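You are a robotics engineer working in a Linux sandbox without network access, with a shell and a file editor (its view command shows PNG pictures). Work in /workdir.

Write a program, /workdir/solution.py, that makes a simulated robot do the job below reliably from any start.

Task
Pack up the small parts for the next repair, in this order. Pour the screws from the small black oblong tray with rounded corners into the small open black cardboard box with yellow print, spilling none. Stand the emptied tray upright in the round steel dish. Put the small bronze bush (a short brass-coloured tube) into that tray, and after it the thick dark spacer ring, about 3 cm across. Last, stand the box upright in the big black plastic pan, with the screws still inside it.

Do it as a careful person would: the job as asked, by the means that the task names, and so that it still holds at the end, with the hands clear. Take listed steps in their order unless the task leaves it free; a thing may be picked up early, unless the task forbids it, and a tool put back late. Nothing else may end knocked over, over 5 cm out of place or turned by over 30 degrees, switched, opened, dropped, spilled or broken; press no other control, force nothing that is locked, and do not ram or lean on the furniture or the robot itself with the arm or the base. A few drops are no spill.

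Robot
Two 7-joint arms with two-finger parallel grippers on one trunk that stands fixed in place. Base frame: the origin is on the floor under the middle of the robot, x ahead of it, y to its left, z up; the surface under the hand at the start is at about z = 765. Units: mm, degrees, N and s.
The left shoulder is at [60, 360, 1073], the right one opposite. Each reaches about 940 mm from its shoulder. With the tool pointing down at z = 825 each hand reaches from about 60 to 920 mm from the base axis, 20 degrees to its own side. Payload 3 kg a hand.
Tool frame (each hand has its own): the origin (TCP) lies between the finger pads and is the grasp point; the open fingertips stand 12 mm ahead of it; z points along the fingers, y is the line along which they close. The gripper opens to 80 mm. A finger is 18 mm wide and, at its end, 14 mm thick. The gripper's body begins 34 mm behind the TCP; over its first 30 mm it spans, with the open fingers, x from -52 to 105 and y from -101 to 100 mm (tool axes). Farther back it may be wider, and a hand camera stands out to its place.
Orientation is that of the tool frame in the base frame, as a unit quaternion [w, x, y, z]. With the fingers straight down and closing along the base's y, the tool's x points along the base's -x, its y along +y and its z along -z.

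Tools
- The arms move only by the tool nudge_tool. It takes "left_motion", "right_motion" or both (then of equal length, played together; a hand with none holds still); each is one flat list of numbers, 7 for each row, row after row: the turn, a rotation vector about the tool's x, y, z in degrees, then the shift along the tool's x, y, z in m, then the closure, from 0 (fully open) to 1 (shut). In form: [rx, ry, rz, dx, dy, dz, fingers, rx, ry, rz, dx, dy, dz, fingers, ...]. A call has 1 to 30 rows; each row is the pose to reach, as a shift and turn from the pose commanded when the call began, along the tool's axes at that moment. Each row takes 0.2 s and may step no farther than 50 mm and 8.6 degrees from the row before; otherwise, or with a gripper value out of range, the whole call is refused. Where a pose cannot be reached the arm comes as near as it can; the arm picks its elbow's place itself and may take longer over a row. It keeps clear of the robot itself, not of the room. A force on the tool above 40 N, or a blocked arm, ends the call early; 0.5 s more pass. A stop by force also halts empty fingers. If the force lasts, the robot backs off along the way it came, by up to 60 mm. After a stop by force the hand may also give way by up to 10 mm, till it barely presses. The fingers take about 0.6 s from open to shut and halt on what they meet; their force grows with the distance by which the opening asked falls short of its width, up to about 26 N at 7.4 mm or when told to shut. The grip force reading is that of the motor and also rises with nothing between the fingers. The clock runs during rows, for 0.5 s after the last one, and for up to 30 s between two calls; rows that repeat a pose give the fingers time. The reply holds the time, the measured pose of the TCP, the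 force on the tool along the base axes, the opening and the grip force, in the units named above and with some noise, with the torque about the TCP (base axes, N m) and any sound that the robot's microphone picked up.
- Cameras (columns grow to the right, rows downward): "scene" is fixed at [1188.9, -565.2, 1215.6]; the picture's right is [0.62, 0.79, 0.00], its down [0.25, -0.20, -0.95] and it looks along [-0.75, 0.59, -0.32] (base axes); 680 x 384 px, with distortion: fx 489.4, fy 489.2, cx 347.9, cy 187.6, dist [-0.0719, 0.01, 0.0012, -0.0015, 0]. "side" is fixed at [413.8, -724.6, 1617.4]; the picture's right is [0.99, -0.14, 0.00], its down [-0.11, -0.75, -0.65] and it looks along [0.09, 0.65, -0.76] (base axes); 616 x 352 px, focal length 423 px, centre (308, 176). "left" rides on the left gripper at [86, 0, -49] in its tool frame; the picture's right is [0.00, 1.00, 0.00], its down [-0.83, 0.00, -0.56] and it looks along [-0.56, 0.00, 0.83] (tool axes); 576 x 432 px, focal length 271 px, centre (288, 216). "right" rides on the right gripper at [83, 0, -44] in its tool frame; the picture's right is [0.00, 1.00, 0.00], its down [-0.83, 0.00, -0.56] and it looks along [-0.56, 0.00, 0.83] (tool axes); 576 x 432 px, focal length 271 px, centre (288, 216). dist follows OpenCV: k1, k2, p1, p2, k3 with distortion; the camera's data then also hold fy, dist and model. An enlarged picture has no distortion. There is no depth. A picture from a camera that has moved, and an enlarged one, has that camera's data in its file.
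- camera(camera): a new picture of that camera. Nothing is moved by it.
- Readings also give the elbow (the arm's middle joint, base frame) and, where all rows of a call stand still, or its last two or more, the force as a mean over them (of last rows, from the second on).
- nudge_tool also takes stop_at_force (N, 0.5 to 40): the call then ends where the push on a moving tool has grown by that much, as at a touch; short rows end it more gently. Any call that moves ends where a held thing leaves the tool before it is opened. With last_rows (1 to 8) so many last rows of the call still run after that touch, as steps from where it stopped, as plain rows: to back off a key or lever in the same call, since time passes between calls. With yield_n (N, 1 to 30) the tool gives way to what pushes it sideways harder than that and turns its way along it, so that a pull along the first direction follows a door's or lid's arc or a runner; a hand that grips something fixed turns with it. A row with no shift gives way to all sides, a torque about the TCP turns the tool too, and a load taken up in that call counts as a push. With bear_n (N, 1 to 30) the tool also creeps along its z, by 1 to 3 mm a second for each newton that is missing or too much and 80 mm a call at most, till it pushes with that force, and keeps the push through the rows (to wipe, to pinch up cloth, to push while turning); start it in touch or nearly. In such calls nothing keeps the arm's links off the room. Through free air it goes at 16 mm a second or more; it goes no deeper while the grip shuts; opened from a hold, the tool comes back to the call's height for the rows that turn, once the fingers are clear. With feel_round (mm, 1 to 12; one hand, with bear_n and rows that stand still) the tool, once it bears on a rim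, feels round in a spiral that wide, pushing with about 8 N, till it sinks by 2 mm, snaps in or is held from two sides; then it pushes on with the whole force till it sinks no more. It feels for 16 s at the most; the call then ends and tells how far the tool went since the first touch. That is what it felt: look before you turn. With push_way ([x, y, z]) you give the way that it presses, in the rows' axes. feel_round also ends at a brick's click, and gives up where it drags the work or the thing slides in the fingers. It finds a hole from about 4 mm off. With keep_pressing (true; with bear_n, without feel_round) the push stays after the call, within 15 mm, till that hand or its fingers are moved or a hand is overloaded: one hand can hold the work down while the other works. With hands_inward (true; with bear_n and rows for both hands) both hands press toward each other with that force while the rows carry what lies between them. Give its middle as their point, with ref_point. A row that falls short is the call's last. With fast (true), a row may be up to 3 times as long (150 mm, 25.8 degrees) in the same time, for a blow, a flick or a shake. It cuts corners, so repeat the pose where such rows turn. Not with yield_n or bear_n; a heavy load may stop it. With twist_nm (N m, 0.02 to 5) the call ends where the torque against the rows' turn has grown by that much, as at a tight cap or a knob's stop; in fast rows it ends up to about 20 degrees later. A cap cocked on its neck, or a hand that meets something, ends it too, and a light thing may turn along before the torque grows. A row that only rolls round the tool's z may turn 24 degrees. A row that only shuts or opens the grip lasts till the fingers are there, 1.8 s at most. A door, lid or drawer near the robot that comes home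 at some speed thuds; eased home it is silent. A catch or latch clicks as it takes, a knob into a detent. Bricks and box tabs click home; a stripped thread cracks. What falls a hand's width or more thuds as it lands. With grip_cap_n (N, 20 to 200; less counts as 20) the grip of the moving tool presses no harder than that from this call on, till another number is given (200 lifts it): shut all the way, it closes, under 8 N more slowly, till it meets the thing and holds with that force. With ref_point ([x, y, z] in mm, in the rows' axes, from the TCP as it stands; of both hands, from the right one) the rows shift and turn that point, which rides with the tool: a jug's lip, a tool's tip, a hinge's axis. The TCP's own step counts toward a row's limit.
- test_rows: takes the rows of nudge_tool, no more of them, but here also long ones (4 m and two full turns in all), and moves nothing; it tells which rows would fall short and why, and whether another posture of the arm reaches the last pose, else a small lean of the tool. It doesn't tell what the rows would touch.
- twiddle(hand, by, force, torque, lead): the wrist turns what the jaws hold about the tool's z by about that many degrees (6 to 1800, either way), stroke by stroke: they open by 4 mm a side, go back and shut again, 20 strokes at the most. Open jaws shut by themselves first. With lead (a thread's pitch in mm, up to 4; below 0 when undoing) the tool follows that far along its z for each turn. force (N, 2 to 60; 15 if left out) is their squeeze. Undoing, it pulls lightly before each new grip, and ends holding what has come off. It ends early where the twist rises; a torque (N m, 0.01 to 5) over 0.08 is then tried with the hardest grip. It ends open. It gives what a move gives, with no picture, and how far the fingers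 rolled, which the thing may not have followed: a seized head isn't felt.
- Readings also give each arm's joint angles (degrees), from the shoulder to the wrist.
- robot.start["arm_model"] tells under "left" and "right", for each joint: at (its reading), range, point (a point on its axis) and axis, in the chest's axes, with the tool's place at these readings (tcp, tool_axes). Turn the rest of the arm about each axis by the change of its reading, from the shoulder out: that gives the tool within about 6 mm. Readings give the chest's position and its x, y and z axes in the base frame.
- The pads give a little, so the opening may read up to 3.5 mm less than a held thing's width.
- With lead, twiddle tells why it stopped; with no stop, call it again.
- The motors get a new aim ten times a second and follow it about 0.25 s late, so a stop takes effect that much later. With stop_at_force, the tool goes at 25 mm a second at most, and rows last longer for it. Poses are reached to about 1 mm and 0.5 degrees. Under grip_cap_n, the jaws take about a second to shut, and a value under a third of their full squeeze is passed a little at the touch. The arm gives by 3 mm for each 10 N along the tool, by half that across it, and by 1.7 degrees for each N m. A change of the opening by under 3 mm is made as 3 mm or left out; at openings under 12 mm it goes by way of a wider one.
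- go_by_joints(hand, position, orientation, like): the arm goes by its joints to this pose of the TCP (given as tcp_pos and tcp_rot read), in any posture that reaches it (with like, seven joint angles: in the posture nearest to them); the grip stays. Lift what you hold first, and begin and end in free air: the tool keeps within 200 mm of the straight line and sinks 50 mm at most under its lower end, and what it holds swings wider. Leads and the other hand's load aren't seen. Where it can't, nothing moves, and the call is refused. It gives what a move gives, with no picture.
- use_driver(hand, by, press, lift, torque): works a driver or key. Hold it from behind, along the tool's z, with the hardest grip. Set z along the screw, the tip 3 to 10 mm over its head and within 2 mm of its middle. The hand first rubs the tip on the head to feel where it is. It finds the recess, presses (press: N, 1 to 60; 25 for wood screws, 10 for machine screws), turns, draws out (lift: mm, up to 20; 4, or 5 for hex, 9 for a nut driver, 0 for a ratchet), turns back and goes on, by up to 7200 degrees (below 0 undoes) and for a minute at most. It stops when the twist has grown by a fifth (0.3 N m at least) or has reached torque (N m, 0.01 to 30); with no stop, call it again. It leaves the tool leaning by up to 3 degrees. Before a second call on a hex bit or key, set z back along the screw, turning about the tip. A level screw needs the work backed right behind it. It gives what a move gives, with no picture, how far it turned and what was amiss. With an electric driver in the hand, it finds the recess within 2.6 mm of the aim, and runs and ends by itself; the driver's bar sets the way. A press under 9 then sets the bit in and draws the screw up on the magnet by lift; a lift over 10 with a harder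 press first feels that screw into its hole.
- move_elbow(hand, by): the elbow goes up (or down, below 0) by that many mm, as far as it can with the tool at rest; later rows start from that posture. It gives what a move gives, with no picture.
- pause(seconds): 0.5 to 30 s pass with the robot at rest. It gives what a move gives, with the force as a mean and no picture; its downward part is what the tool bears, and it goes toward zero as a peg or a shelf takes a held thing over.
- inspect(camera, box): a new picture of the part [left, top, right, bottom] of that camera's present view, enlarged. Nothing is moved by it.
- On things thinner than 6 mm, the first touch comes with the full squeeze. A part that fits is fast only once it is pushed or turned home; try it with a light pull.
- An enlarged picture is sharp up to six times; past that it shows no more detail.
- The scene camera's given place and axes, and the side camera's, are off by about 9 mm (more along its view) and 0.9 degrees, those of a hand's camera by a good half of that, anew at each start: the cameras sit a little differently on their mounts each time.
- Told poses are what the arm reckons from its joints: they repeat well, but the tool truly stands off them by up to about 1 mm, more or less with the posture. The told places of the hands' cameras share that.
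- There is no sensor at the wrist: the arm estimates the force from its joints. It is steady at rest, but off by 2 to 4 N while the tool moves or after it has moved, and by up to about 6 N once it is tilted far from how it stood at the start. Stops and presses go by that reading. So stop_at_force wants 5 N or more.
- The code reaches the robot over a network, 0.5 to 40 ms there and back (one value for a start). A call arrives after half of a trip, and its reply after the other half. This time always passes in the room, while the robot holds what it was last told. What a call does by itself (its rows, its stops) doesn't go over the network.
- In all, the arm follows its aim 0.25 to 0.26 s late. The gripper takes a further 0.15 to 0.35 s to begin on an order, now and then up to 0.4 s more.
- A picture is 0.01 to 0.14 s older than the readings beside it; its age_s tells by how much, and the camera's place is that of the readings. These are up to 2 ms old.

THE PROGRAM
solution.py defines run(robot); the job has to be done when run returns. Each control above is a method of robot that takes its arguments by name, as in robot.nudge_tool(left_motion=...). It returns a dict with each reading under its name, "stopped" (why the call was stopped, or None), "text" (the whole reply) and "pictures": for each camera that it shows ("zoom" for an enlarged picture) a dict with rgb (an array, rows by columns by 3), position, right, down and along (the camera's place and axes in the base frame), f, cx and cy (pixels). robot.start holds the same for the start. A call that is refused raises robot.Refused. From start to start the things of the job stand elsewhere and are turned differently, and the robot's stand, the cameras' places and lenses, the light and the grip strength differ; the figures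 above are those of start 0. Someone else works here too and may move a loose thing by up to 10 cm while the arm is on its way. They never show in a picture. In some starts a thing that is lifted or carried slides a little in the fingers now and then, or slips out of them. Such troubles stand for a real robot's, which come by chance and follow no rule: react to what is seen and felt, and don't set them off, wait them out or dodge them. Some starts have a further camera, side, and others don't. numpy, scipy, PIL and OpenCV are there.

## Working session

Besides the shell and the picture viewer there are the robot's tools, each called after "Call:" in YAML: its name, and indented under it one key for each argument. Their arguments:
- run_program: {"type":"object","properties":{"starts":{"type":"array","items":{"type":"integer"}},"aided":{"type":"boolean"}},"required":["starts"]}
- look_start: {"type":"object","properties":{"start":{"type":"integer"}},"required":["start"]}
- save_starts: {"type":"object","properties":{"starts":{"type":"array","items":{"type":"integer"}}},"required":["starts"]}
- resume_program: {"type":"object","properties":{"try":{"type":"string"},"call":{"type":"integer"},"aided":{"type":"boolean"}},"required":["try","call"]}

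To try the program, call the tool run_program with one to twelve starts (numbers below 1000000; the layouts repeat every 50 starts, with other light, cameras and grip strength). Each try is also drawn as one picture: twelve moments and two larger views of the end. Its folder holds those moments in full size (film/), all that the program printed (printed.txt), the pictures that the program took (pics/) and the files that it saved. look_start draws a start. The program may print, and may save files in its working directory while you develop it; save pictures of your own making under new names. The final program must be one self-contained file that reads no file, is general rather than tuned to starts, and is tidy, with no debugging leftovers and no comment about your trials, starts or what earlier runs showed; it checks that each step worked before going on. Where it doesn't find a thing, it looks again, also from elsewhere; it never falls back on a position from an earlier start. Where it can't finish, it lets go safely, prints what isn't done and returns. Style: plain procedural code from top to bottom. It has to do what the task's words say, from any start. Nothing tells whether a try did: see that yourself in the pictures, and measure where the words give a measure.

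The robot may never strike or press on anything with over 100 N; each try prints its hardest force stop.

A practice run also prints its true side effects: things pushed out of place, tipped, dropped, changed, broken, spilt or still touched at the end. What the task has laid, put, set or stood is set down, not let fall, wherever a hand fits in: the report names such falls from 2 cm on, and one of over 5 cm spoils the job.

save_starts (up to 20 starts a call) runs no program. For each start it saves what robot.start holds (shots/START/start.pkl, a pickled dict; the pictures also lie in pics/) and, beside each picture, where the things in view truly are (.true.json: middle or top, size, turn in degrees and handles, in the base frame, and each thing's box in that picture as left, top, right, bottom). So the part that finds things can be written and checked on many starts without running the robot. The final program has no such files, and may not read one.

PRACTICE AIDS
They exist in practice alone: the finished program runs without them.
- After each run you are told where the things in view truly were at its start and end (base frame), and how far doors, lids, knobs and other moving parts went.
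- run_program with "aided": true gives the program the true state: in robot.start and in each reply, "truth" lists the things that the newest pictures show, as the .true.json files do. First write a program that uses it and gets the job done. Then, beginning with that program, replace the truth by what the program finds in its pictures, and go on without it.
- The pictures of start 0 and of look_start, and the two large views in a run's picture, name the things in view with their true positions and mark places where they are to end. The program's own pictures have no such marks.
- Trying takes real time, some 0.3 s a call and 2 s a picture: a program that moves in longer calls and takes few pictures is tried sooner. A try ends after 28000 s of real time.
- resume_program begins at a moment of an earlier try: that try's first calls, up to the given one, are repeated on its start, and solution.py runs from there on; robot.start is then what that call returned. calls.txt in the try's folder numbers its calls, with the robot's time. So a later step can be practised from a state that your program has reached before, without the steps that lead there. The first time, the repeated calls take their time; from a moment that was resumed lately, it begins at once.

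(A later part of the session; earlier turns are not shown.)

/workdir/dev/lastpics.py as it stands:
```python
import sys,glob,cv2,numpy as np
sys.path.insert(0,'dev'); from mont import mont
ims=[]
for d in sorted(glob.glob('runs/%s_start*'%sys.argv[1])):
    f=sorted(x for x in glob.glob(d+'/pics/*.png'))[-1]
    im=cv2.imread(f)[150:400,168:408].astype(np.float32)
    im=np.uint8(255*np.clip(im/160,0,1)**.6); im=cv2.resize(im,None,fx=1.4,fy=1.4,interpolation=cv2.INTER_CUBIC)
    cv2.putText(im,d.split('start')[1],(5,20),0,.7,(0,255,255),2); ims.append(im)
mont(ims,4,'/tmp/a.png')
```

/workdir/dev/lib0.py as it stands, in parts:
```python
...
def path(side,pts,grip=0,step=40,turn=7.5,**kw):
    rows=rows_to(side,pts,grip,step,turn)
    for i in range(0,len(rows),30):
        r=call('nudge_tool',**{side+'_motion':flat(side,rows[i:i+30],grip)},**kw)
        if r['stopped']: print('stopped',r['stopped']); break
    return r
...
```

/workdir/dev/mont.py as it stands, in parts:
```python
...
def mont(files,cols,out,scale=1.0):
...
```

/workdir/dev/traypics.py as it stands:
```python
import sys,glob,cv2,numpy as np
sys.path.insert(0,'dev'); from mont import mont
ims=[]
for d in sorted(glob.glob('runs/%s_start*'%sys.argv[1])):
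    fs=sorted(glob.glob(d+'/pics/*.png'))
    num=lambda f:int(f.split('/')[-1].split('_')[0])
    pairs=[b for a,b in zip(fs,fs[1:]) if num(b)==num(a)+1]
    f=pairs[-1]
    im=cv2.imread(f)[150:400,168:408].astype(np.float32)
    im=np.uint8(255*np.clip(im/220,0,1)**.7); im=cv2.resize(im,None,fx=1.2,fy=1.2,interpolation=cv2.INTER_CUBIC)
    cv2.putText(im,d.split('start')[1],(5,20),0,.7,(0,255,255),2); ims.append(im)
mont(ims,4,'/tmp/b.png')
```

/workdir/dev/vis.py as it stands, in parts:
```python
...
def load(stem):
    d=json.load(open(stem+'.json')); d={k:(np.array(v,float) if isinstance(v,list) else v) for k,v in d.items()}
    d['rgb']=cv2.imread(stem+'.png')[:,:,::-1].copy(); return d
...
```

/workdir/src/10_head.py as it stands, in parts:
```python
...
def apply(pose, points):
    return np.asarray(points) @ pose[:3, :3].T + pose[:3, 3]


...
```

View /tmp/c.png

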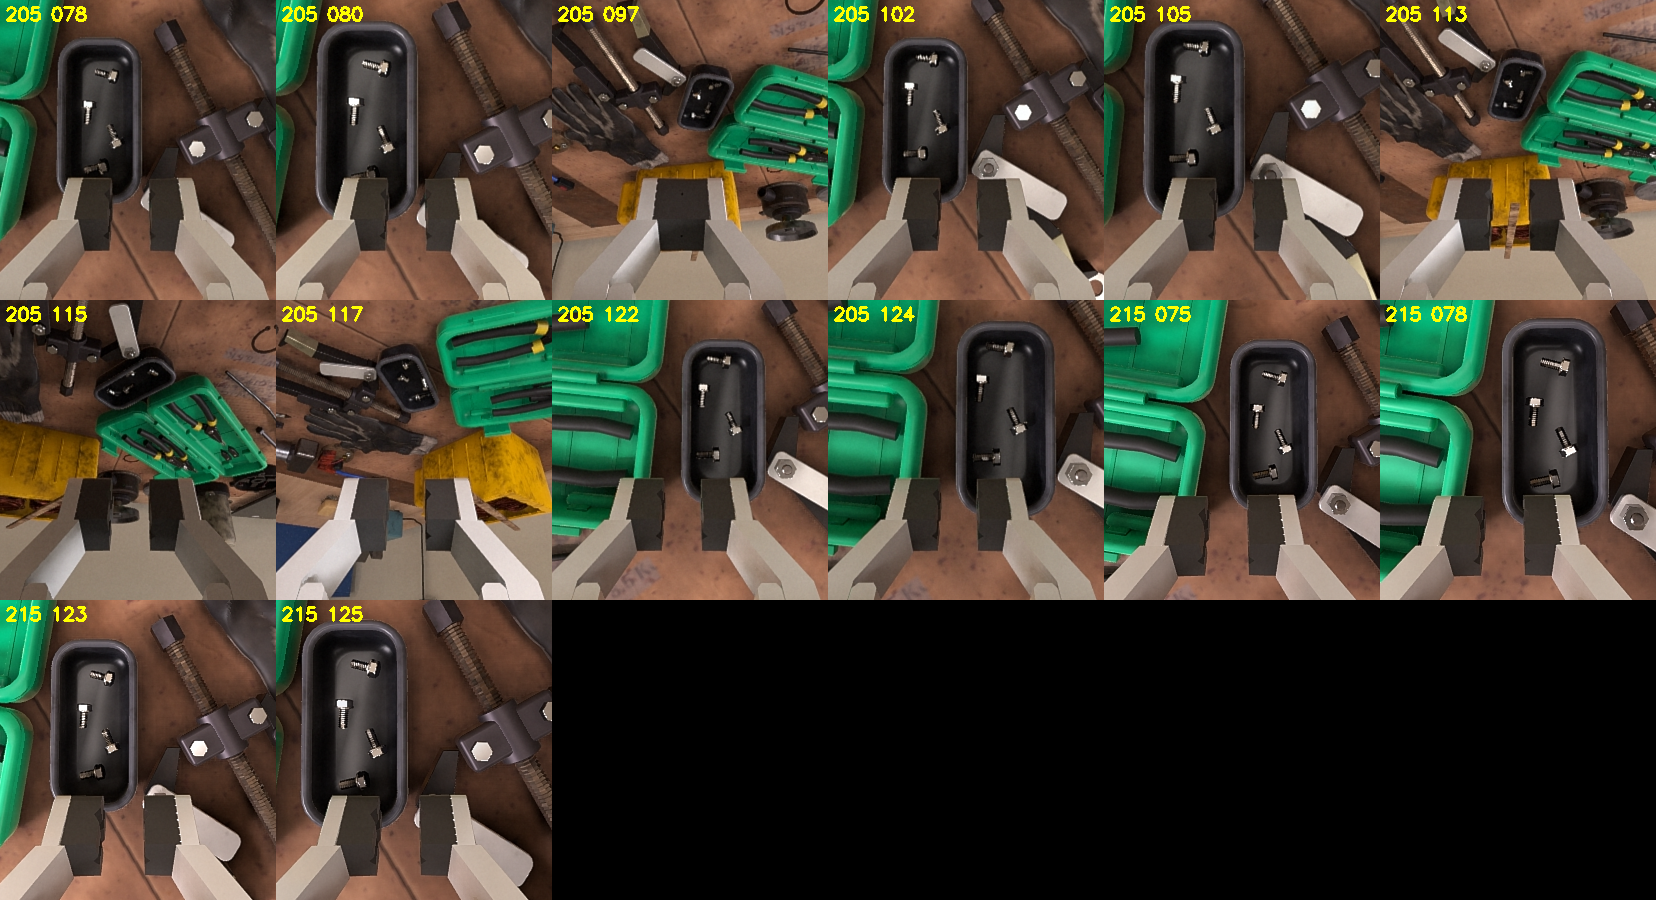

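Call:
run_program:
  starts: [223,224,225,226,227,228,229,230,231,232,233,234]

```text
start 223: the program ran to its end; ended at 285 s after 155 calls; force stops 0; side effects: none; picture: runs/037_start223/film.png
truly, at the start (base frame, mm): screw tray middle [900.0, 124.0, 776.0], turned -28.0 degrees; box of wood screws middle [393.0, -34.0, 786.0], turned -73.0 degrees; screw middle [875.0, 142.0, 772.0], turned 76.0 degrees; screw middle [908.0, 130.0, 772.0], turned 146.0 degrees; steel parts dish middle [390.0, 207.0, 781.0], turned -168.0 degrees; bronze bush middle [277.0, 74.0, 769.0], turned 0.0 degrees; spacer ring middle [384.0, 530.0, 766.0], turned -46.0 degrees; drain pan middle [349.0, -243.0, 789.0], turned -163.0 degrees; compressor shaft middle [626.0, 354.0, 878.0], turned to -0.0 degrees (shut 0.0, open 360.0); compressor middle [630.0, 361.0, 820.0], turned -90.0 degrees; screwdriver middle [720.0, -51.0, 778.0], turned 17.0 degrees; long nose pliers handle middle [732.0, -78.0, 770.0], turned to 0.0 degrees (shut 0.0, open 32.0); long nose pliers middle [745.0, -91.0, 770.0], turned 14.0 degrees; socket wrench middle [584.0, 250.0, 768.0], turned 4.0 degrees; club hammer middle [719.0, -144.0, 780.0], turned 6.0 degrees; deep socket middle [692.0, 56.0, 773.0], turned -129.0 degrees
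truly, at the end (base frame, mm): screw tray middle [395.0, 207.0, 785.0], turned 75.0 degrees; box of wood screws middle [352.0, -241.0, 790.0], turned -162.0 degrees; screw middle [353.0, -218.0, 770.0], turned 132.0 degrees; screw middle [383.0, -256.0, 770.0], turned -62.0 degrees; screw middle [347.0, -267.0, 770.0], turned 137.0 degrees; screw middle [370.0, -260.0, 770.0], turned -96.0 degrees; steel parts dish middle [390.0, 207.0, 781.0], turned -168.0 degrees; bronze bush middle [400.0, 241.0, 787.0], turned -33.0 degrees; spacer ring middle [393.0, 199.0, 784.0], turned -80.0 degrees; drain pan middle [349.0, -243.0, 789.0], turned -163.0 degrees
truly, parts that move: compressor shaft turns from 0 (shut) to 360 (open) degrees: -0 at the start, -0 to -0 on the way, -0 at the end; long nose pliers handle turns from 0 (shut) to 32 (open) degrees: 0 at the start, 0 to 0 on the way, 0 at the end; puller tip slides from -50 (shut) to 20 (open) mm: -0 at the start, -0 to -0 on the way, 0 at the end; puller left jaw turns from -8 (shut) to 30 (open) degrees: -0 at the start, -0 to 0.1 on the way, 0.1 at the end; puller right jaw turns from -8 (shut) to 30 (open) degrees: -0 at the start, -0 to 0.3 on the way, 0.3 at the end; pulley bearing turns from 0 (shut) to 360 (open) degrees: -0 at the start, -0 to -0 on the way, -0 at the end; puller screw turns from 0 (shut) to 360 (open) degrees: -0 at the start, -0 to -0 on the way, 0 at the end; straight circlip pliers handle turns from 0 (shut) to 32 (open) degrees: 0 at the start, 0 to 0 on the way, 0 at the end
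The job is done.

start 224: the program ran to its end; ended at 367 s after 191 calls; force stops 0; side effects: none; picture: runs/037_start224/film.png
truly, at the start (base frame, mm): screw tray middle [900.0, 74.0, 776.0], turned -28.0 degrees; box of wood screws middle [348.0, -33.0, 786.0], turned -67.0 degrees; steel parts dish middle [336.0, 309.0, 781.0], turned 93.0 degrees; bronze bush middle [272.0, 186.0, 769.0], turned -3.0 degrees; spacer ring middle [511.0, 362.0, 766.0], turned 67.0 degrees; drain pan middle [462.0, -377.0, 789.0], turned 15.0 degrees; compressor shaft middle [626.0, 304.0, 878.0], turned to -0.0 degrees (shut 0.0, open 360.0); screwdriver middle [720.0, -101.0, 778.0], turned 17.0 degrees; compressor middle [630.0, 311.0, 820.0], turned -90.0 degrees; long nose pliers middle [745.0, -141.0, 770.0], turned 14.0 degrees; long nose pliers handle middle [732.0, -128.0, 770.0], turned to 0.0 degrees (shut 0.0, open 32.0); club hammer middle [719.0, -194.0, 780.0], turned 6.0 degrees; socket wrench middle [584.0, 200.0, 768.0], turned 4.0 degrees; deep socket middle [692.0, 5.0, 773.0], turned -129.0 degrees; cold chisel middle [679.0, 233.0, 770.0], turned 1.0 degrees; puller tip middle [753.0, 15.0, 774.0], slid to -0.0 (shut -50.0, open 20.0)
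truly, at the end (base frame, mm): screw tray middle [337.0, 307.0, 785.0], turned 119.0 degrees; box of wood screws middle [462.0, -375.0, 790.0], turned -165.0 degrees; screw middle [484.0, -383.0, 770.0], turned -68.0 degrees; screw middle [458.0, -375.0, 774.0], turned -12.0 degrees; screw middle [470.0, -380.0, 770.0], turned -75.0 degrees; steel parts dish middle [336.0, 309.0, 781.0], turned 93.0 degrees; bronze bush middle [354.0, 277.0, 787.0], turned -4.0 degrees; spacer ring middle [333.0, 314.0, 784.0], turned 77.0 degrees; drain pan middle [462.0, -377.0, 789.0], turned 15.0 degrees
truly, parts that move: compressor shaft turns from 0 (shut) to 360 (open) degrees: -0 at the start, -0 to -0 on the way, -0 at the end; long nose pliers handle turns from 0 (shut) to 32 (open) degrees: 0 at the start, 0 to 0 on the way, 0 at the end; puller tip slides from -50 (shut) to 20 (open) mm: -0 at the start, -0 to -0 on the way, -0 at the end; puller left jaw turns from -8 (shut) to 30 (open) degrees: -0 at the start, -0.4 to 0.1 on the way, -0.4 at the end; pulley bearing turns from 0 (shut) to 360 (open) degrees: -0 at the start, -0 to -0 on the way, -0 at the end; puller right jaw turns from -8 (shut) to 30 (open) degrees: -0 at the start, -0 to 0.4 on the way, 0.4 at the end; puller screw turns from 0 (shut) to 360 (open) degrees: -0 at the start, -0 to -0 on the way, -0 at the end; straight circlip pliers handle turns from 0 (shut) to 32 (open) degrees: 0 at the start, 0 to 0 on the way, 0 at the end
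Trouble: the tray has slipped out of the fingers.
Trouble: the fingers did not close on the tray.
The job is done.

start 225: the program ran to its end; ended at 281 s after 154 calls; force stops 0; side effects: none; picture: runs/037_start225/film.png
truly, at the start (base frame, mm): screw tray middle [850.0, 24.0, 776.0], turned -28.0 degrees; box of wood screws middle [436.0, -62.0, 786.0], turned -82.0 degrees; screw middle [825.0, 42.0, 772.0], turned 76.0 degrees; screw middle [858.0, 30.0, 772.0], turned 146.0 degrees; steel parts dish middle [331.0, 139.0, 781.0], turned 39.0 degrees; bronze bush middle [300.0, -148.0, 769.0], turned -6.0 degrees; spacer ring middle [279.0, 304.0, 766.0], turned 37.0 degrees; drain pan middle [395.0, -505.0, 789.0], turned -146.0 degrees; compressor shaft middle [576.0, 254.0, 878.0], turned to -0.0 degrees (shut 0.0, open 360.0); compressor middle [580.0, 261.0, 820.0], turned -90.0 degrees; cold chisel middle [629.0, 183.0, 770.0], turned 1.0 degrees; hook pick middle [597.0, 119.0, 769.0], turned -32.0 degrees; 8 mm spanner middle [661.0, 124.0, 767.0], turned 147.0 degrees; socket wrench middle [534.0, 150.0, 768.0], turned 4.0 degrees; short socket middle [715.0, 161.0, 776.0], turned 5.0 degrees; wire scrap middle [545.0, 34.0, 766.0], turned -82.0 degrees
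truly, at the end (base frame, mm): screw tray middle [329.0, 139.0, 785.0], turned -21.0 degrees; box of wood screws middle [395.0, -504.0, 790.0], turned -146.0 degrees; screw middle [401.0, -530.0, 770.0], turned -104.0 degrees; screw middle [363.0, -497.0, 770.0], turned 130.0 degrees; screw middle [411.0, -516.0, 770.0], turned -36.0 degrees; screw middle [396.0, -520.0, 770.0], turned -97.0 degrees; steel parts dish middle [331.0, 139.0, 781.0], turned 39.0 degrees; bronze bush middle [360.0, 127.0, 787.0], turned 36.0 degrees; spacer ring middle [319.0, 145.0, 784.0], turned 147.0 degrees; drain pan middle [395.0, -505.0, 789.0], turned -146.0 degrees
truly, parts that move: compressor shaft turns from 0 (shut) to 360 (open) degrees: -0 at the start, -0 to -0 on the way, -0 at the end; puller left jaw turns from -8 (shut) to 30 (open) degrees: -0 at the start, -0 to 0.2 on the way, 0 at the end; long nose pliers handle turns from 0 (shut) to 32 (open) degrees: 0 at the start, 0 to 0 on the way, 0 at the end; puller tip slides from -50 (shut) to 20 (open) mm: -0 at the start, -0 to -0 on the way, 0 at the end; puller right jaw turns from -8 (shut) to 30 (open) degrees: -0 at the start, -0 to 0.4 on the way, 0.4 at the end; puller screw turns from 0 (shut) to 360 (open) degrees: -0 at the start, -0 to -0 on the way, 0 at the end; straight circlip pliers handle turns from 0 (shut) to 32 (open) degrees: 0 at the start, 0 to 0 on the way, 0 at the end; pulley bearing turns from 0 (shut) to 360 (open) degrees: -0 at the start, -0 to -0 on the way, -0 at the end
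The job is done.

start 226: the program ran to its end; ended at 273 s after 153 calls; force stops 0; side effects: none; picture: runs/037_start226/film.png
truly, at the start (base frame, mm): screw tray middle [900.0, 74.0, 776.0], turned -28.0 degrees; box of wood screws middle [397.0, -86.0, 786.0], turned 104.0 degrees; screw middle [888.0, 72.0, 772.0], turned -4.0 degrees; steel parts dish middle [400.0, 120.0, 781.0], turned -168.0 degrees; bronze bush middle [278.0, 191.0, 769.0], turned -27.0 degrees; spacer ring middle [281.0, 316.0, 766.0], turned 92.0 degrees; drain pan middle [490.0, -450.0, 789.0], turned 134.0 degrees; compressor shaft middle [626.0, 304.0, 878.0], turned to -0.0 degrees (shut 0.0, open 360.0); compressor middle [630.0, 311.0, 820.0], turned -90.0 degrees; socket wrench middle [584.0, 200.0, 768.0], turned 4.0 degrees; cold chisel middle [679.0, 234.0, 770.0], turned 1.0 degrees; hook pick middle [647.0, 169.0, 769.0], turned -32.0 degrees; 8 mm spanner middle [711.0, 174.0, 767.0], turned 147.0 degrees; short socket middle [765.0, 211.0, 776.0], turned 5.0 degrees; screwdriver middle [720.0, -101.0, 778.0], turned 17.0 degrees; extension bar middle [664.0, 44.0, 770.0], turned -164.0 degrees
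truly, at the end (base frame, mm): screw tray middle [401.0, 120.0, 785.0], turned 62.0 degrees; box of wood screws middle [488.0, -448.0, 790.0], turned -47.0 degrees; screw middle [501.0, -460.0, 770.0], turned -131.0 degrees; screw middle [496.0, -437.0, 770.0], turned 84.0 degrees; steel parts dish middle [400.0, 120.0, 781.0], turned -168.0 degrees; bronze bush middle [383.0, 91.0, 787.0], turned -39.0 degrees; spacer ring middle [405.0, 127.0, 784.0], turned 83.0 degrees; drain pan middle [490.0, -450.0, 789.0], turned 133.0 degrees
truly, parts that move: compressor shaft turns from 0 (shut) to 360 (open) degrees: -0 at the start, -0 to -0 on the way, -0 at the end; puller left jaw turns from -8 (shut) to 30 (open) degrees: -0 at the start, -0 to 0.1 on the way, 0.1 at the end; puller tip slides from -50 (shut) to 20 (open) mm: -0 at the start, -0 to -0 on the way, -0 at the end; long nose pliers handle turns from 0 (shut) to 32 (open) degrees: 0 at the start, 0 to 0 on the way, 0 at the end; pulley bearing turns from 0 (shut) to 360 (open) degrees: -0 at the start, -0 to -0 on the way, -0 at the end; puller right jaw turns from -8 (shut) to 30 (open) degrees: -0 at the start, -0 to -0 on the way, 0 at the end; puller screw turns from 0 (shut) to 360 (open) degrees: -0 at the start, -0 to -0 on the way, -0 at the end; straight circlip pliers handle turns from 0 (shut) to 32 (open) degrees: 0 at the start, 0 to 0 on the way, 0 at the end
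The job is done.

start 227: the program ran to its end; ended at 302 s after 161 calls; force stops 0; side effects: none; picture: runs/037_start227/film.png
truly, at the start (base frame, mm): screw tray middle [900.0, 74.0, 776.0], turned -28.0 degrees; box of wood screws middle [448.0, -44.0, 786.0], turned -21.0 degrees; screw middle [888.0, 72.0, 772.0], turned -4.0 degrees; screw middle [924.0, 59.0, 772.0], turned 46.0 degrees; steel parts dish middle [365.0, 124.0, 781.0], turned 151.0 degrees; bronze bush middle [292.0, -84.0, 769.0], turned 41.0 degrees; spacer ring middle [305.0, 273.0, 766.0], turned 109.0 degrees; drain pan middle [326.0, -363.0, 789.0], turned 80.0 degrees; compressor shaft middle [626.0, 304.0, 878.0], turned to -0.0 degrees (shut 0.0, open 360.0); compressor middle [630.0, 311.0, 820.0], turned -90.0 degrees; socket wrench middle [584.0, 200.0, 768.0], turned 4.0 degrees; cold chisel middle [679.0, 234.0, 770.0], turned 1.0 degrees; hook pick middle [647.0, 169.0, 769.0], turned -32.0 degrees; 8 mm spanner middle [711.0, 174.0, 767.0], turned 147.0 degrees; short socket middle [765.0, 211.0, 776.0], turned 5.0 degrees
truly, at the end (base frame, mm): screw tray middle [365.0, 125.0, 785.0], turned 98.0 degrees; box of wood screws middle [326.0, -365.0, 790.0], turned -86.0 degrees; screw middle [354.0, -358.0, 774.0], turned -66.0 degrees; screw middle [341.0, -378.0, 770.0], turned 96.0 degrees; screw middle [343.0, -351.0, 770.0], turned 0.0 degrees; screw middle [351.0, -366.0, 770.0], turned -9.0 degrees; steel parts dish middle [365.0, 124.0, 781.0], turned 151.0 degrees; bronze bush middle [371.0, 91.0, 787.0], turned 43.0 degrees; spacer ring middle [362.0, 134.0, 784.0], turned 157.0 degrees; drain pan middle [326.0, -363.0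, 789.0], turned 80.0 degrees
truly, parts that move: compressor shaft turns from 0 (shut) to 360 (open) degrees: -0 at the start, -0 to -0 on the way, -0 at the end; puller left jaw turns from -8 (shut) to 30 (open) degrees: -0 at the start, -0 to 0.3 on the way, 0.3 at the end; puller tip slides from -50 (shut) to 20 (open) mm: -0 at the start, -0 to -0 on the way, 0 at the end; long nose pliers handle turns from 0 (shut) to 32 (open) degrees: 0 at the start, 0 to 0 on the way, 0 at the end; pulley bearing turns from 0 (shut) to 360 (open) degrees: -0 at the start, -0 to -0 on the way, -0 at the end; puller right jaw turns from -8 (shut) to 30 (open) degrees: -0 at the start, -0 to 0.1 on the way, 0.1 at the end; puller screw turns from 0 (shut) to 360 (open) degrees: -0 at the start, -0 to -0 on the way, 0 at the end; straight circlip pliers handle turns from 0 (shut) to 32 (open) degrees: 0 at the start, 0 to 0 on the way, 0 at the end
The job is done.

start 228: the program ran to its end; ended at 277 s after 154 calls; force stops 0; side effects: none; picture: runs/037_start228/film.png
truly, at the start (base frame, mm): screw tray middle [900.0, 74.0, 776.0], turned -28.0 degrees; box of wood screws middle [454.0, -53.0, 786.0], turned -144.0 degrees; screw middle [888.0, 72.0, 772.0], turned -4.0 degrees; screw middle [924.0, 59.0, 772.0], turned 46.0 degrees; steel parts dish middle [365.0, 299.0, 781.0], turned -52.0 degrees; bronze bush middle [266.0, -152.0, 769.0], turned -155.0 degrees; spacer ring middle [508.0, 379.0, 766.0], turned 35.0 degrees; drain pan middle [348.0, -313.0, 789.0], turned 73.0 degrees; compressor shaft middle [626.0, 304.0, 878.0], turned to -0.0 degrees (shut 0.0, open 360.0); screwdriver middle [720.0, -101.0, 778.0], turned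 17.0 degrees; long nose pliers handle middle [732.0, -128.0, 770.0], turned to 0.0 degrees (shut 0.0, open 32.0); long nose pliers middle [745.0, -141.0, 770.0], turned 14.0 degrees; deep socket middle [692.0, 5.0, 773.0], turned -129.0 degrees; compressor middle [630.0, 311.0, 820.0], turned -90.0 degrees; club hammer middle [719.0, -194.0, 780.0], turned 6.0 degrees; extension bar middle [664.0, 44.0, 770.0], turned -164.0 degrees
truly, at the end (base frame, mm): screw tray middle [367.0, 298.0, 785.0], turned 120.0 degrees; box of wood screws middle [347.0, -313.0, 790.0], turned 72.0 degrees; screw middle [351.0, -314.0, 774.0], turned -33.0 degrees; screw middle [359.0, -363.0, 770.0], turned -99.0 degrees; screw middle [370.0, -317.0, 770.0], turned 155.0 degrees; screw middle [365.0, -338.0, 774.0], turned -102.0 degrees; steel parts dish middle [365.0, 299.0, 781.0], turned -52.0 degrees; bronze bush middle [384.0, 268.0, 787.0], turned 75.0 degrees; spacer ring middle [363.0, 305.0, 784.0], turned -35.0 degrees; drain pan middle [348.0, -313.0, 789.0], turned 73.0 degrees
truly, parts that move: compressor shaft turns from 0 (shut) to 360 (open) degrees: -0 at the start, -0 to -0 on the way, -0 at the end; long nose pliers handle turns from 0 (shut) to 32 (open) degrees: 0 at the start, 0 to 0 on the way, 0 at the end; puller left jaw turns from -8 (shut) to 30 (open) degrees: -0 at the start, -0 to 0.2 on the way, 0.2 at the end; puller tip slides from -50 (shut) to 20 (open) mm: -0 at the start, -0 to -0 on the way, -0 at the end; pulley bearing turns from 0 (shut) to 360 (open) degrees: -0 at the start, -0 to -0 on the way, -0 at the end; puller right jaw turns from -8 (shut) to 30 (open) degrees: -0 at the start, -0 to -0 on the way, 0 at the end; puller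 screw turns from 0 (shut) to 360 (open) degrees: -0 at the start, -0 to -0 on the way, -0 at the end; straight circlip pliers handle turns from 0 (shut) to 32 (open) degrees: 0 at the start, 0 to 0 on the way, 0 at the end
The job is done.

start 229: the program ran to its end; ended at 324 s after 173 calls; force stops 0; side effects: none; picture: runs/037_start229/film.png
truly, at the start (base frame, mm): screw tray middle [900.0, 74.0, 776.0], turned -28.0 degrees; box of wood screws middle [472.0, -186.0, 786.0], turned 85.0 degrees; screw middle [888.0, 72.0, 772.0], turned -4.0 degrees; screw middle [924.0, 59.0, 772.0], turned 46.0 degrees; steel parts dish middle [345.0, 151.0, 781.0], turned -146.0 degrees; bronze bush middle [264.0, -145.0, 769.0], turned -83.0 degrees; spacer ring middle [390.0, 387.0, 766.0], turned -17.0 degrees; drain pan middle [348.0, -439.0, 789.0], turned 21.0 degrees; compressor shaft middle [626.0, 304.0, 878.0], turned to -0.0 degrees (shut 0.0, open 360.0); screwdriver middle [720.0, -101.0, 778.0], turned 17.0 degrees; socket wrench middle [584.0, 200.0, 768.0], turned 4.0 degrees; compressor middle [630.0, 311.0, 820.0], turned -90.0 degrees; long nose pliers middle [745.0, -141.0, 770.0], turned 14.0 degrees; long nose pliers handle middle [732.0, -128.0, 770.0], turned to 0.0 degrees (shut 0.0, open 32.0); hook pick middle [647.0, 169.0, 769.0], turned -32.0 degrees
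truly, at the end (base frame, mm): screw tray middle [346.0, 151.0, 785.0], turned 140.0 degrees; box of wood screws middle [367.0, -432.0, 790.0], turned -159.0 degrees; screw middle [372.0, -434.0, 770.0], turned -61.0 degrees; steel parts dish middle [345.0, 151.0, 781.0], turned -146.0 degrees; bronze bush middle [372.0, 129.0, 787.0], turned -74.0 degrees; spacer ring middle [337.0, 156.0, 784.0], turned -7.0 degrees; drain pan middle [348.0, -439.0, 789.0], turned 21.0 degrees
truly, parts that move: compressor shaft turns from 0 (shut) to 360 (open) degrees: -0 at the start, -0 to -0 on the way, -0 at the end; long nose pliers handle turns from 0 (shut) to 32 (open) degrees: 0 at the start, 0 to 0 on the way, 0 at the end; puller left jaw turns from -8 (shut) to 30 (open) degrees: -0 at the start, -0 to 0.3 on the way, 0.3 at the end; puller tip slides from -50 (shut) to 20 (open) mm: -0 at the start, -0 to -0 on the way, -0 at the end; pulley bearing turns from 0 (shut) to 360 (open) degrees: -0 at the start, -0 to -0 on the way, -0 at the end; puller right jaw turns from -8 (shut) to 30 (open) degrees: -0 at the start, -0 to -0 on the way, -0 at the end; puller screw turns from 0 (shut) to 360 (open) degrees: -0 at the start, -0 to -0 on the way, -0 at the end; straight circlip pliers handle turns from 0 (shut) to 32 (open) degrees: 0 at the start, 0 to 0 on the way, 0 at the end
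The job is done.

start 230: the program ran to its end; ended at 314 s after 175 calls; force stops 0; side effects: none; picture: runs/037_start230/film.png
truly, at the start (base frame, mm): screw tray middle [850.0, 74.0, 776.0], turned -28.0 degrees; box of wood screws middle [305.0, -129.0, 786.0], turned -155.0 degrees; screw middle [838.0, 72.0, 772.0], turned -4.0 degrees; steel parts dish middle [360.0, 172.0, 781.0], turned 168.0 degrees; bronze bush middle [274.0, -48.0, 769.0], turned -79.0 degrees; spacer ring middle [423.0, 387.0, 766.0], turned 115.0 degrees; drain pan middle [320.0, -293.0, 789.0], turned 7.0 degrees; compressor shaft middle [576.0, 304.0, 878.0], turned to -0.0 degrees (shut 0.0, open 360.0); compressor middle [580.0, 311.0, 820.0], turned -90.0 degrees; socket wrench middle [534.0, 200.0, 768.0], turned 4.0 degrees; cold chisel middle [629.0, 233.0, 770.0], turned 1.0 degrees; screwdriver middle [670.0, -101.0, 778.0], turned 17.0 degrees; hook pick middle [597.0, 169.0, 769.0], turned -32.0 degrees; long nose pliers middle [695.0, -141.0, 770.0], turned 14.0 degrees; long nose pliers handle middle [682.0, -128.0, 770.0], turned to 0.0 degrees (shut 0.0, open 32.0); 8 mm spanner middle [661.0, 174.0, 767.0], turned 147.0 degrees
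truly, at the end (base frame, mm): screw tray middle [362.0, 168.0, 785.0], turned 119.0 degrees; box of wood screws middle [319.0, -294.0, 790.0], turned -172.0 degrees; screw middle [329.0, -279.0, 770.0], turned -6.0 degrees; screw middle [314.0, -267.0, 770.0], turned 170.0 degrees; screw middle [308.0, -278.0, 770.0], turned 95.0 degrees; screw middle [321.0, -304.0, 770.0], turned -94.0 degrees; steel parts dish middle [360.0, 172.0, 781.0], turned 168.0 degrees; bronze bush middle [379.0, 138.0, 787.0], turned 130.0 degrees; spacer ring middle [357.0, 176.0, 784.0], turned 105.0 degrees; drain pan middle [320.0, -293.0, 789.0], turned 7.0 degrees
truly, parts that move: compressor shaft turns from 0 (shut) to 360 (open) degrees: -0 at the start, -0 to -0 on the way, -0 at the end; long nose pliers handle turns from 0 (shut) to 32 (open) degrees: 0 at the start, 0 to 0 on the way, 0 at the end; puller left jaw turns from -8 (shut) to 30 (open) degrees: -0 at the start, -0 to 0.2 on the way, 0.2 at the end; puller tip slides from -50 (shut) to 20 (open) mm: -0 at the start, -0 to -0 on the way, 0 at the end; puller screw turns from 0 (shut) to 360 (open) degrees: -0 at the start, -0 to -0 on the way, 0 at the end; puller right jaw turns from -8 (shut) to 30 (open) degrees: -0 at the start, -0 to -0 on the way, -0 at the end; pulley bearing turns from 0 (shut) to 360 (open) degrees: -0 at the start, -0 to -0 on the way, -0 at the end; straight circlip pliers handle turns from 0 (shut) to 32 (open) degrees: 0 at the start, 0 to 0 on the way, 0 at the end
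The job is done.

start 231: the program ran to its end; ended at 350 s after 195 calls; force stops 0; side effects: none; picture: runs/037_start231/film.png
truly, at the start (base frame, mm): screw tray middle [900.0, 74.0, 776.0], turned -28.0 degrees; box of wood screws middle [514.0, -35.0, 786.0], turned 66.0 degrees; screw middle [875.0, 92.0, 772.0], turned 76.0 degrees; screw middle [888.0, 72.0, 772.0], turned -4.0 degrees; screw middle [924.0, 59.0, 772.0], turned 46.0 degrees; steel parts dish middle [311.0, 190.0, 781.0], turned 178.0 degrees; bronze bush middle [432.0, -123.0, 769.0], turned -128.0 degrees; spacer ring middle [320.0, 491.0, 766.0], turned 87.0 degrees; drain pan middle [350.0, -432.0, 789.0], turned -115.0 degrees; compressor shaft middle [626.0, 304.0, 878.0], turned to -0.0 degrees (shut 0.0, open 360.0); compressor middle [630.0, 311.0, 820.0], turned -90.0 degrees; screwdriver middle [720.0, -101.0, 778.0], turned 17.0 degrees; long nose pliers middle [745.0, -141.0, 770.0], turned 14.0 degrees; long nose pliers handle middle [732.0, -128.0, 770.0], turned to 0.0 degrees (shut 0.0, open 32.0); club hammer middle [719.0, -194.0, 780.0], turned 6.0 degrees; socket wrench middle [584.0, 200.0, 768.0], turned 4.0 degrees
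truly, at the end (base frame, mm): screw tray middle [311.0, 190.0, 785.0], turned 119.0 degrees; box of wood screws middle [350.0, -433.0, 790.0], turned 50.0 degrees; steel parts dish middle [311.0, 190.0, 781.0], turned 178.0 degrees; bronze bush middle [328.0, 160.0, 787.0], turned -117.0 degrees; spacer ring middle [307.0, 198.0, 784.0], turned 116.0 degrees; drain pan middle [350.0, -432.0, 789.0], turned -115.0 degrees
truly, parts that move: compressor shaft turns from 0 (shut) to 360 (open) degrees: -0 at the start, -0 to -0 on the way, -0 at the end; long nose pliers handle turns from 0 (shut) to 32 (open) degrees: 0 at the start, 0 to 0 on the way, 0 at the end; puller left jaw turns from -8 (shut) to 30 (open) degrees: -0 at the start, -0 to 0.1 on the way, 0 at the end; pulley bearing turns from 0 (shut) to 360 (open) degrees: -0 at the start, -0 to -0 on the way, -0 at the end; puller right jaw turns from -8 (shut) to 30 (open) degrees: -0 at the start, -0 to 0.2 on the way, 0.2 at the end; puller tip slides from -50 (shut) to 20 (open) mm: -0 at the start, -0 to -0 on the way, 0 at the end; puller screw turns from 0 (shut) to 360 (open) degrees: -0 at the start, -0 to -0 on the way, 0 at the end
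Trouble: the box has slipped out of the fingers.
The job is done.

start 232: the program ran to its end; ended at 313 s after 176 calls; force stops 0; side effects: none; picture: runs/037_start232/film.png
truly, at the start (base frame, mm): screw tray middle [900.0, 74.0, 776.0], turned -28.0 degrees; box of wood screws middle [347.0, -106.0, 786.0], turned -84.0 degrees; screw middle [875.0, 92.0, 772.0], turned 76.0 degrees; screw middle [888.0, 72.0, 772.0], turned -4.0 degrees; screw middle [908.0, 80.0, 772.0], turned 146.0 degrees; screw middle [924.0, 59.0, 772.0], turned 46.0 degrees; steel parts dish middle [348.0, 68.0, 781.0], turned -11.0 degrees; bronze bush middle [380.0, -196.0, 769.0], turned 16.0 degrees; spacer ring middle [396.0, 255.0, 766.0], turned 92.0 degrees; drain pan middle [416.0, -340.0, 789.0], turned 13.0 degrees; compressor shaft middle [626.0, 304.0, 878.0], turned to -0.0 degrees (shut 0.0, open 360.0); compressor middle [630.0, 311.0, 820.0], turned -90.0 degrees; socket wrench middle [584.0, 200.0, 768.0], turned 4.0 degrees; screwdriver middle [720.0, -101.0, 778.0], turned 17.0 degrees; hook pick middle [647.0, 169.0, 769.0], turned -32.0 degrees; cold chisel middle [679.0, 234.0, 770.0], turned 1.0 degrees
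truly, at the end (base frame, mm): screw tray middle [351.0, 66.0, 785.0], turned 119.0 degrees; box of wood screws middle [416.0, -340.0, 790.0], turned 12.0 degrees; screw middle [419.0, -330.0, 774.0], turned 105.0 degrees; screw middle [394.0, -315.0, 770.0], turned 23.0 degrees; steel parts dish middle [348.0, 68.0, 781.0], turned -11.0 degrees; bronze bush middle [369.0, 37.0, 787.0], turned -28.0 degrees; spacer ring middle [347.0, 75.0, 784.0], turned 124.0 degrees; drain pan middle [416.0, -340.0, 789.0], turned 13.0 degrees
truly, parts that move: compressor shaft turns from 0 (shut) to 360 (open) degrees: -0 at the start, -0 to -0 on the way, -0 at the end; puller left jaw turns from -8 (shut) to 30 (open) degrees: -0 at the start, -0 to -0 on the way, 0 at the end; long nose pliers handle turns from 0 (shut) to 32 (open) degrees: 0 at the start, 0 to 0 on the way, 0 at the end; puller right jaw turns from -8 (shut) to 30 (open) degrees: -0 at the start, -0 to 0.4 on the way, 0.4 at the end; puller tip slides from -50 (shut) to 20 (open) mm: -0 at the start, -0 to -0 on the way, -0 at the end; puller screw turns from 0 (shut) to 360 (open) degrees: -0 at the start, -0 to -0 on the way, -0 at the end
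The job is done.

start 233: the program ran to its end; ended at 317 s after 176 calls; force stops 0; side effects: none; picture: runs/037_start233/film.png
truly, at the start (base frame, mm): screw tray middle [850.0, 24.0, 776.0], turned -28.0 degrees; box of wood screws middle [369.0, -111.0, 786.0], turned 138.0 degrees; screw middle [838.0, 22.0, 772.0], turned -4.0 degrees; screw middle [874.0, 9.0, 772.0], turned 46.0 degrees; steel parts dish middle [305.0, 90.0, 781.0], turned 82.0 degrees; bronze bush middle [237.0, -124.0, 769.0], turned -88.0 degrees; spacer ring middle [322.0, 292.0, 766.0], turned 48.0 degrees; drain pan middle [351.0, -345.0, 789.0], turned 39.0 degrees; compressor shaft middle [576.0, 254.0, 878.0], turned to -0.0 degrees (shut 0.0, open 360.0); compressor middle [580.0, 261.0, 820.0], turned -90.0 degrees; screwdriver middle [670.0, -151.0, 778.0], turned 17.0 degrees; socket wrench middle [534.0, 150.0, 768.0], turned 4.0 degrees; long nose pliers middle [695.0, -191.0, 770.0], turned 14.0 degrees; hook pick middle [597.0, 119.0, 769.0], turned -32.0 degrees; cold chisel middle [629.0, 183.0, 770.0], turned 1.0 degrees; long nose pliers handle middle [682.0, -178.0, 770.0], turned to 0.0 degrees (shut 0.0, open 32.0)
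truly, at the end (base frame, mm): screw tray middle [304.0, 92.0, 785.0], turned -40.0 degrees; box of wood screws middle [350.0, -347.0, 790.0], turned -141.0 degrees; screw middle [379.0, -356.0, 770.0], turned -35.0 degrees; screw middle [351.0, -372.0, 770.0], turned -49.0 degrees; screw middle [343.0, -321.0, 770.0], turned 120.0 degrees; screw middle [360.0, -371.0, 770.0], turned -97.0 degrees; steel parts dish middle [305.0, 90.0, 781.0], turned 82.0 degrees; bronze bush middle [331.0, 70.0, 787.0], turned -52.0 degrees; spacer ring middle [297.0, 98.0, 784.0], turned 78.0 degrees; drain pan middle [351.0, -345.0, 789.0], turned 39.0 degrees
truly, parts that move: compressor shaft turns from 0 (shut) to 360 (open) degrees: -0 at the start, -0 to -0 on the way, -0 at the end; long nose pliers handle turns from 0 (shut) to 32 (open) degrees: 0 at the start, 0 to 0 on the way, 0 at the end; puller left jaw turns from -8 (shut) to 30 (open) degrees: -0 at the start, -0 to -0 on the way, -0 at the end; straight circlip pliers handle turns from 0 (shut) to 32 (open) degrees: 0 at the start, 0 to 0 on the way, 0 at the end; puller tip slides from -50 (shut) to 20 (open) mm: -0 at the start, -0 to -0 on the way, 0 at the end; puller right jaw turns from -8 (shut) to 30 (open) degrees: -0 at the start, -0 to -0 on the way, 0 at the end; puller screw turns from 0 (shut) to 360 (open) degrees: -0 at the start, -0 to -0 on the way, 0 at the end
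The job is done.

start 234: the program ran to its end; ended at 315 s after 175 calls; force stops 0; side effects: none; picture: runs/037_start234/film.png
truly, at the start (base frame, mm): screw tray middle [850.0, 24.0, 776.0], turned -28.0 degrees; box of wood screws middle [373.0, -181.0, 786.0], turned -175.0 degrees; steel parts dish middle [312.0, 172.0, 781.0], turned -104.0 degrees; bronze bush middle [414.0, -6.0, 769.0], turned 170.0 degrees; spacer ring middle [297.0, 418.0, 766.0], turned -119.0 degrees; drain pan middle [337.0, -443.0, 789.0], turned 61.0 degrees; compressor shaft middle [576.0, 254.0, 878.0], turned to -0.0 degrees (shut 0.0, open 360.0); club hammer middle [669.0, -244.0, 780.0], turned 6.0 degrees; screwdriver middle [670.0, -151.0, 778.0], turned 17.0 degrees; long nose pliers middle [695.0, -191.0, 770.0], turned 14.0 degrees; long nose pliers handle middle [682.0, -178.0, 770.0], turned to 0.0 degrees (shut 0.0, open 32.0); compressor middle [580.0, 261.0, 820.0], turned -90.0 degrees; cold chisel middle [629.0, 183.0, 770.0], turned 1.0 degrees; socket wrench middle [534.0, 150.0, 768.0], turned 4.0 degrees; brush holder middle [857.0, -219.0, 777.0], turned -86.0 degrees; hook pick middle [597.0, 119.0, 769.0], turned -32.0 degrees
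truly, at the end (base frame, mm): screw tray middle [309.0, 172.0, 785.0], turned 0.0 degrees; box of wood screws middle [347.0, -423.0, 790.0], turned 61.0 degrees; screw middle [321.0, -422.0, 770.0], turned 176.0 degrees; screw middle [333.0, -400.0, 770.0], turned 134.0 degrees; screw middle [341.0, -435.0, 774.0], turned -159.0 degrees; screw middle [351.0, -406.0, 770.0], turned 97.0 degrees; steel parts dish middle [312.0, 172.0, 781.0], turned -104.0 degrees; bronze bush middle [275.0, 172.0, 787.0], turned 164.0 degrees; spacer ring middle [318.0, 175.0, 784.0], turned 12.0 degrees; drain pan middle [337.0, -443.0, 789.0], turned 61.0 degrees
truly, parts that move: compressor shaft turns from 0 (shut) to 360 (open) degrees: -0 at the start, -0 to -0 on the way, -0 at the end; long nose pliers handle turns from 0 (shut) to 32 (open) degrees: 0 at the start, 0 to 0 on the way, 0 at the end; puller left jaw turns from -8 (shut) to 30 (open) degrees: -0 at the start, -0 to -0 on the way, 0 at the end; straight circlip pliers handle turns from 0 (shut) to 32 (open) degrees: 0 at the start, 0 to 0 on the way, 0 at the end; puller tip slides from -50 (shut) to 20 (open) mm: -0 at the start, -0 to -0 on the way, 0 at the end; puller right jaw turns from -8 (shut) to 30 (open) degrees: -0 at the start, -0 to 0.1 on the way, 0.1 at the end; puller screw turns from 0 (shut) to 360 (open) degrees: -0 at the start, -0 to -0 on the way, 0 at the end; second case latch turns from 0 (shut) to 100 (open) degrees: -0 at the start, -0 to -0 on the way, -0 at the end
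The job is done.
```

```bash
cd /workdir && cat > dev/both.py <<'E'
import sys,os,cv2,numpy as np
os.system('python dev/lastpics.py %s && python dev/traypics.py %s'%(sys.argv[1],sys.argv[1]))
a=cv2.imread('/tmp/a.png'); b=cv2.imread('/tmp/b.png')
a=cv2.resize(a,None,fx=.75,fy=.75,interpolation=cv2.INTER_AREA); b=cv2.resize(b,(a.shape[1],int(b.shape[0]*a.shape[1]/b.shape[1]*.6)),interpolation=cv2.INTER_AREA)
cv2.imwrite('/tmp/ab.png',np.vstack([a,b]))
E
python dev/both.py 037
```

```text
(no output)
```

View /tmp/ab.png

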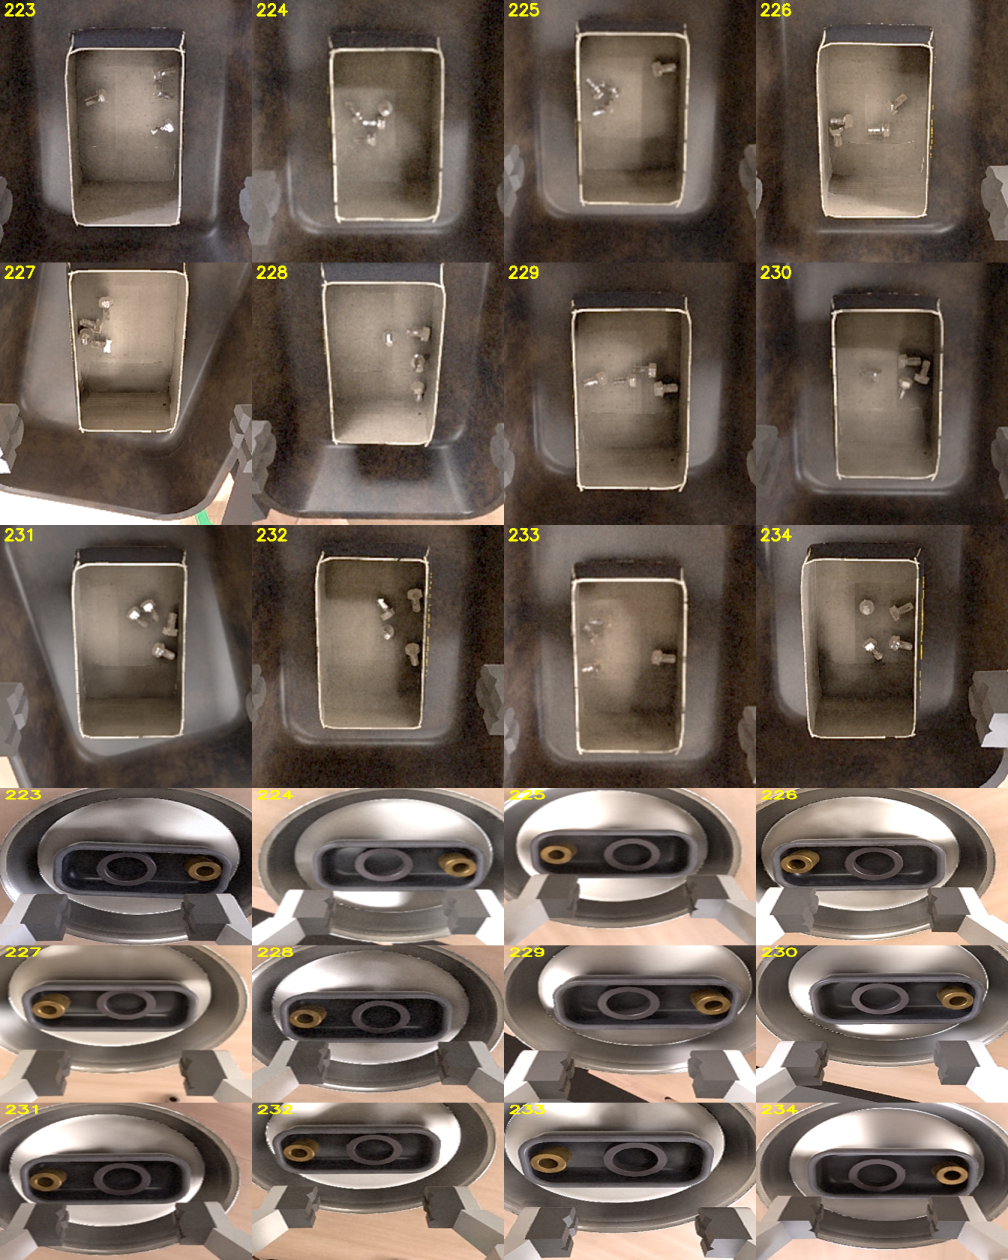

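```bash
cd /workdir && python - <<'E'
import sys,glob,cv2,json,numpy as np
sys.path.insert(0,'dev'); from mont import mont
ims=[]
for d,lo,hi in (('036_start215',40,135),('037_start224',40,135)):
    print(d)
    for f in sorted(glob.glob('runs/%s/pics/*.png'%d)):
        n=int(f.split('/')[-1].split('_')[0])
        if lo<=n<=hi:
            j=json.load(open(f[:-3]+'json'))
            if j['position'][2]<935 and j['position'][0]>750:
                print(f.split('/')[-1],np.round(j['position'],1),np.round(j['right'],3))
                im=cv2.imread(f)[110:410,170:406].copy(); cv2.putText(im,d[-3:]+' '+f.split('/')[-1][:3],(5,20),0,.6,(0,255,255),2); ims.append(im)
mont(ims,6,'/tmp/c.png')
E
for d in 036_start215 037_start224; do awk 'NR>=38 && NR<=112 {printf "%s:%s%s ", $1,$2,substr($4,1,1)}' runs/$d/calls.txt; echo; done
```

```text
036_start215
053_right.png [864.4 -60.  920.5] [-0.472 -0.882 -0.002]
078_right.png [863.3 -57.8 920.2] [-0.492 -0.87   0.   ]
125_right.png [841.7 -96.  920.4] [-0.496 -0.868  0.002]
037_start224
053_left.png [896.5  53.2 919.8] [-0.455 -0.891 -0.005]
078_left.png [889.9  56.6 921.5] [-0.463 -0.886 -0.001]
098_left.png [889.7  55.9 922.9] [-0.472 -0.882 -0.002]
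38:41.1c 39:72.8n 40:76.1g 41:77.4n 42:77.4c 43:79.9n 44:79.9c 45:81.5n 46:84.2n 47:85.5n 48:86.6n 49:87.0n 50:88.5p 51:90.1n 52:91.3n 53:93.4g 54:93.4c 55:96.2g 56:96.2c 57:98.2g 58:98.2c 59:108.9n 60:112.0g 61:113.2n 62:113.2c 63:115.5n 64:115.5c 65:117.2n 66:119.9n 67:121.0n 68:122.7n 69:124.0n 70:126.2g 71:126.2c 72:129.0g 73:129.0c 74:131.0g 75:131.1c 76:153.6g 77:154.7n 78:158.3g 79:160.2n 80:160.2c 81:162.1n 82:162.2c 83:163.8n 84:166.5n 85:168.4n 86:169.3n 87:170.6n 88:170.9t 89:174.4n 90:175.5n 91:178.5n 92:180.0p 93:181.5n 94:182.8n 95:184.0n 96:184.0c 97:188.7n 98:191.8g 99:192.9n 100:196.5g 101:197.6n 102:197.6c 103:199.8n 104:199.8c 105:201.5n 106:204.2n 107:205.7n 108:206.6n 109:207.9n 110:208.9t 111:213.4n 112:213.4c 
38:39.1c 39:71.8g 40:74.3n 41:79.9g 42:81.2n 43:81.2c 44:82.8n 45:82.8c 46:83.9n 47:86.6n 48:88.2n 49:89.3n 50:90.6n 51:92.1p 52:93.0n 53:94.2n 54:100.4g 55:100.4c 56:103.3g 57:103.3c 58:105.6g 59:105.6c 60:118.4n 61:123.6g 62:124.9n 63:124.9c 64:126.8n 65:126.8c 66:128.2n 67:130.9n 68:132.1n 69:133.6n 70:134.8n 71:139.9g 72:139.9c 73:141.9g 74:141.9c 75:145.1g 76:145.1c 77:160.3n 78:164.4g 79:165.6n 80:165.7c 81:167.5n 82:167.5c 83:168.9n 84:171.6n 85:172.9n 86:174.0n 87:175.3n 88:176.1t 89:181.1n 90:182.4n 91:182.4c 92:186.1n 93:186.1c 94:192.0n 95:193.0n 96:198.0n 97:198.9n 98:203.0n 99:203.0c 100:204.6t 101:205.7t 102:210.3n 103:210.3c 104:212.2n 105:215.2n 106:216.7p 107:218.2n 108:219.5n 109:220.6n 110:220.6c 111:225.7n 112:229.8g 
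```

View /tmp/c.png

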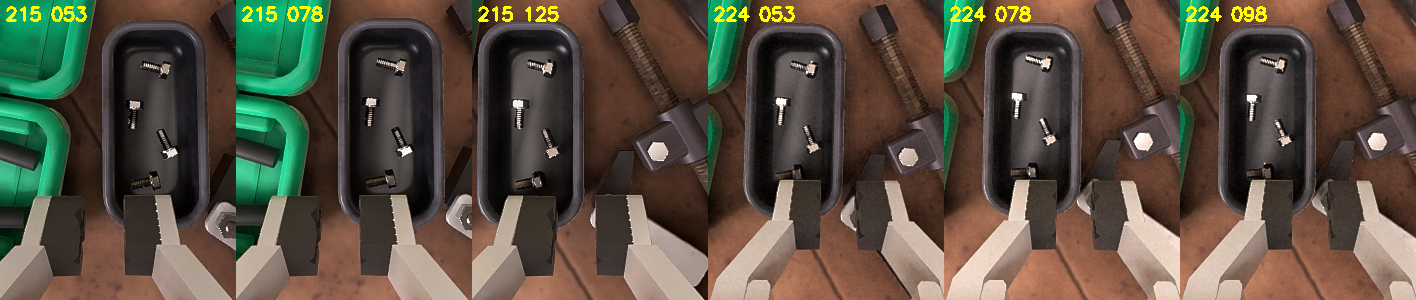

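```bash
cd /workdir && cat > solution.py <<'E'
import numpy as np
from scipy.spatial.transform import Rotation as R
def show(r, tag):
    print(tag, r['right_tcp_pos'], r['right_force'], r['right_opening'], r['right_joint angles'], r.get('stopped'))
def run(robot):
    r = robot.start
    show(r, 'start')
    q = np.roll(r['right_tcp_rot'], -1)
    d = R.from_quat(q).inv().apply([0, 0, -.032])
    rows = []
    for k in range(1, 12):
        rows += [0, 0, 0, *(d * k / 11), 1 - 13 / 80]
    r = robot.nudge_tool(right_motion=[float(x) for x in rows], stop_at_force=7)
    show(r, 'felt'); print(r['text'][:600])
    r = robot.pause(seconds=1); show(r, 'pause')
E
```

```text
(no output)
```

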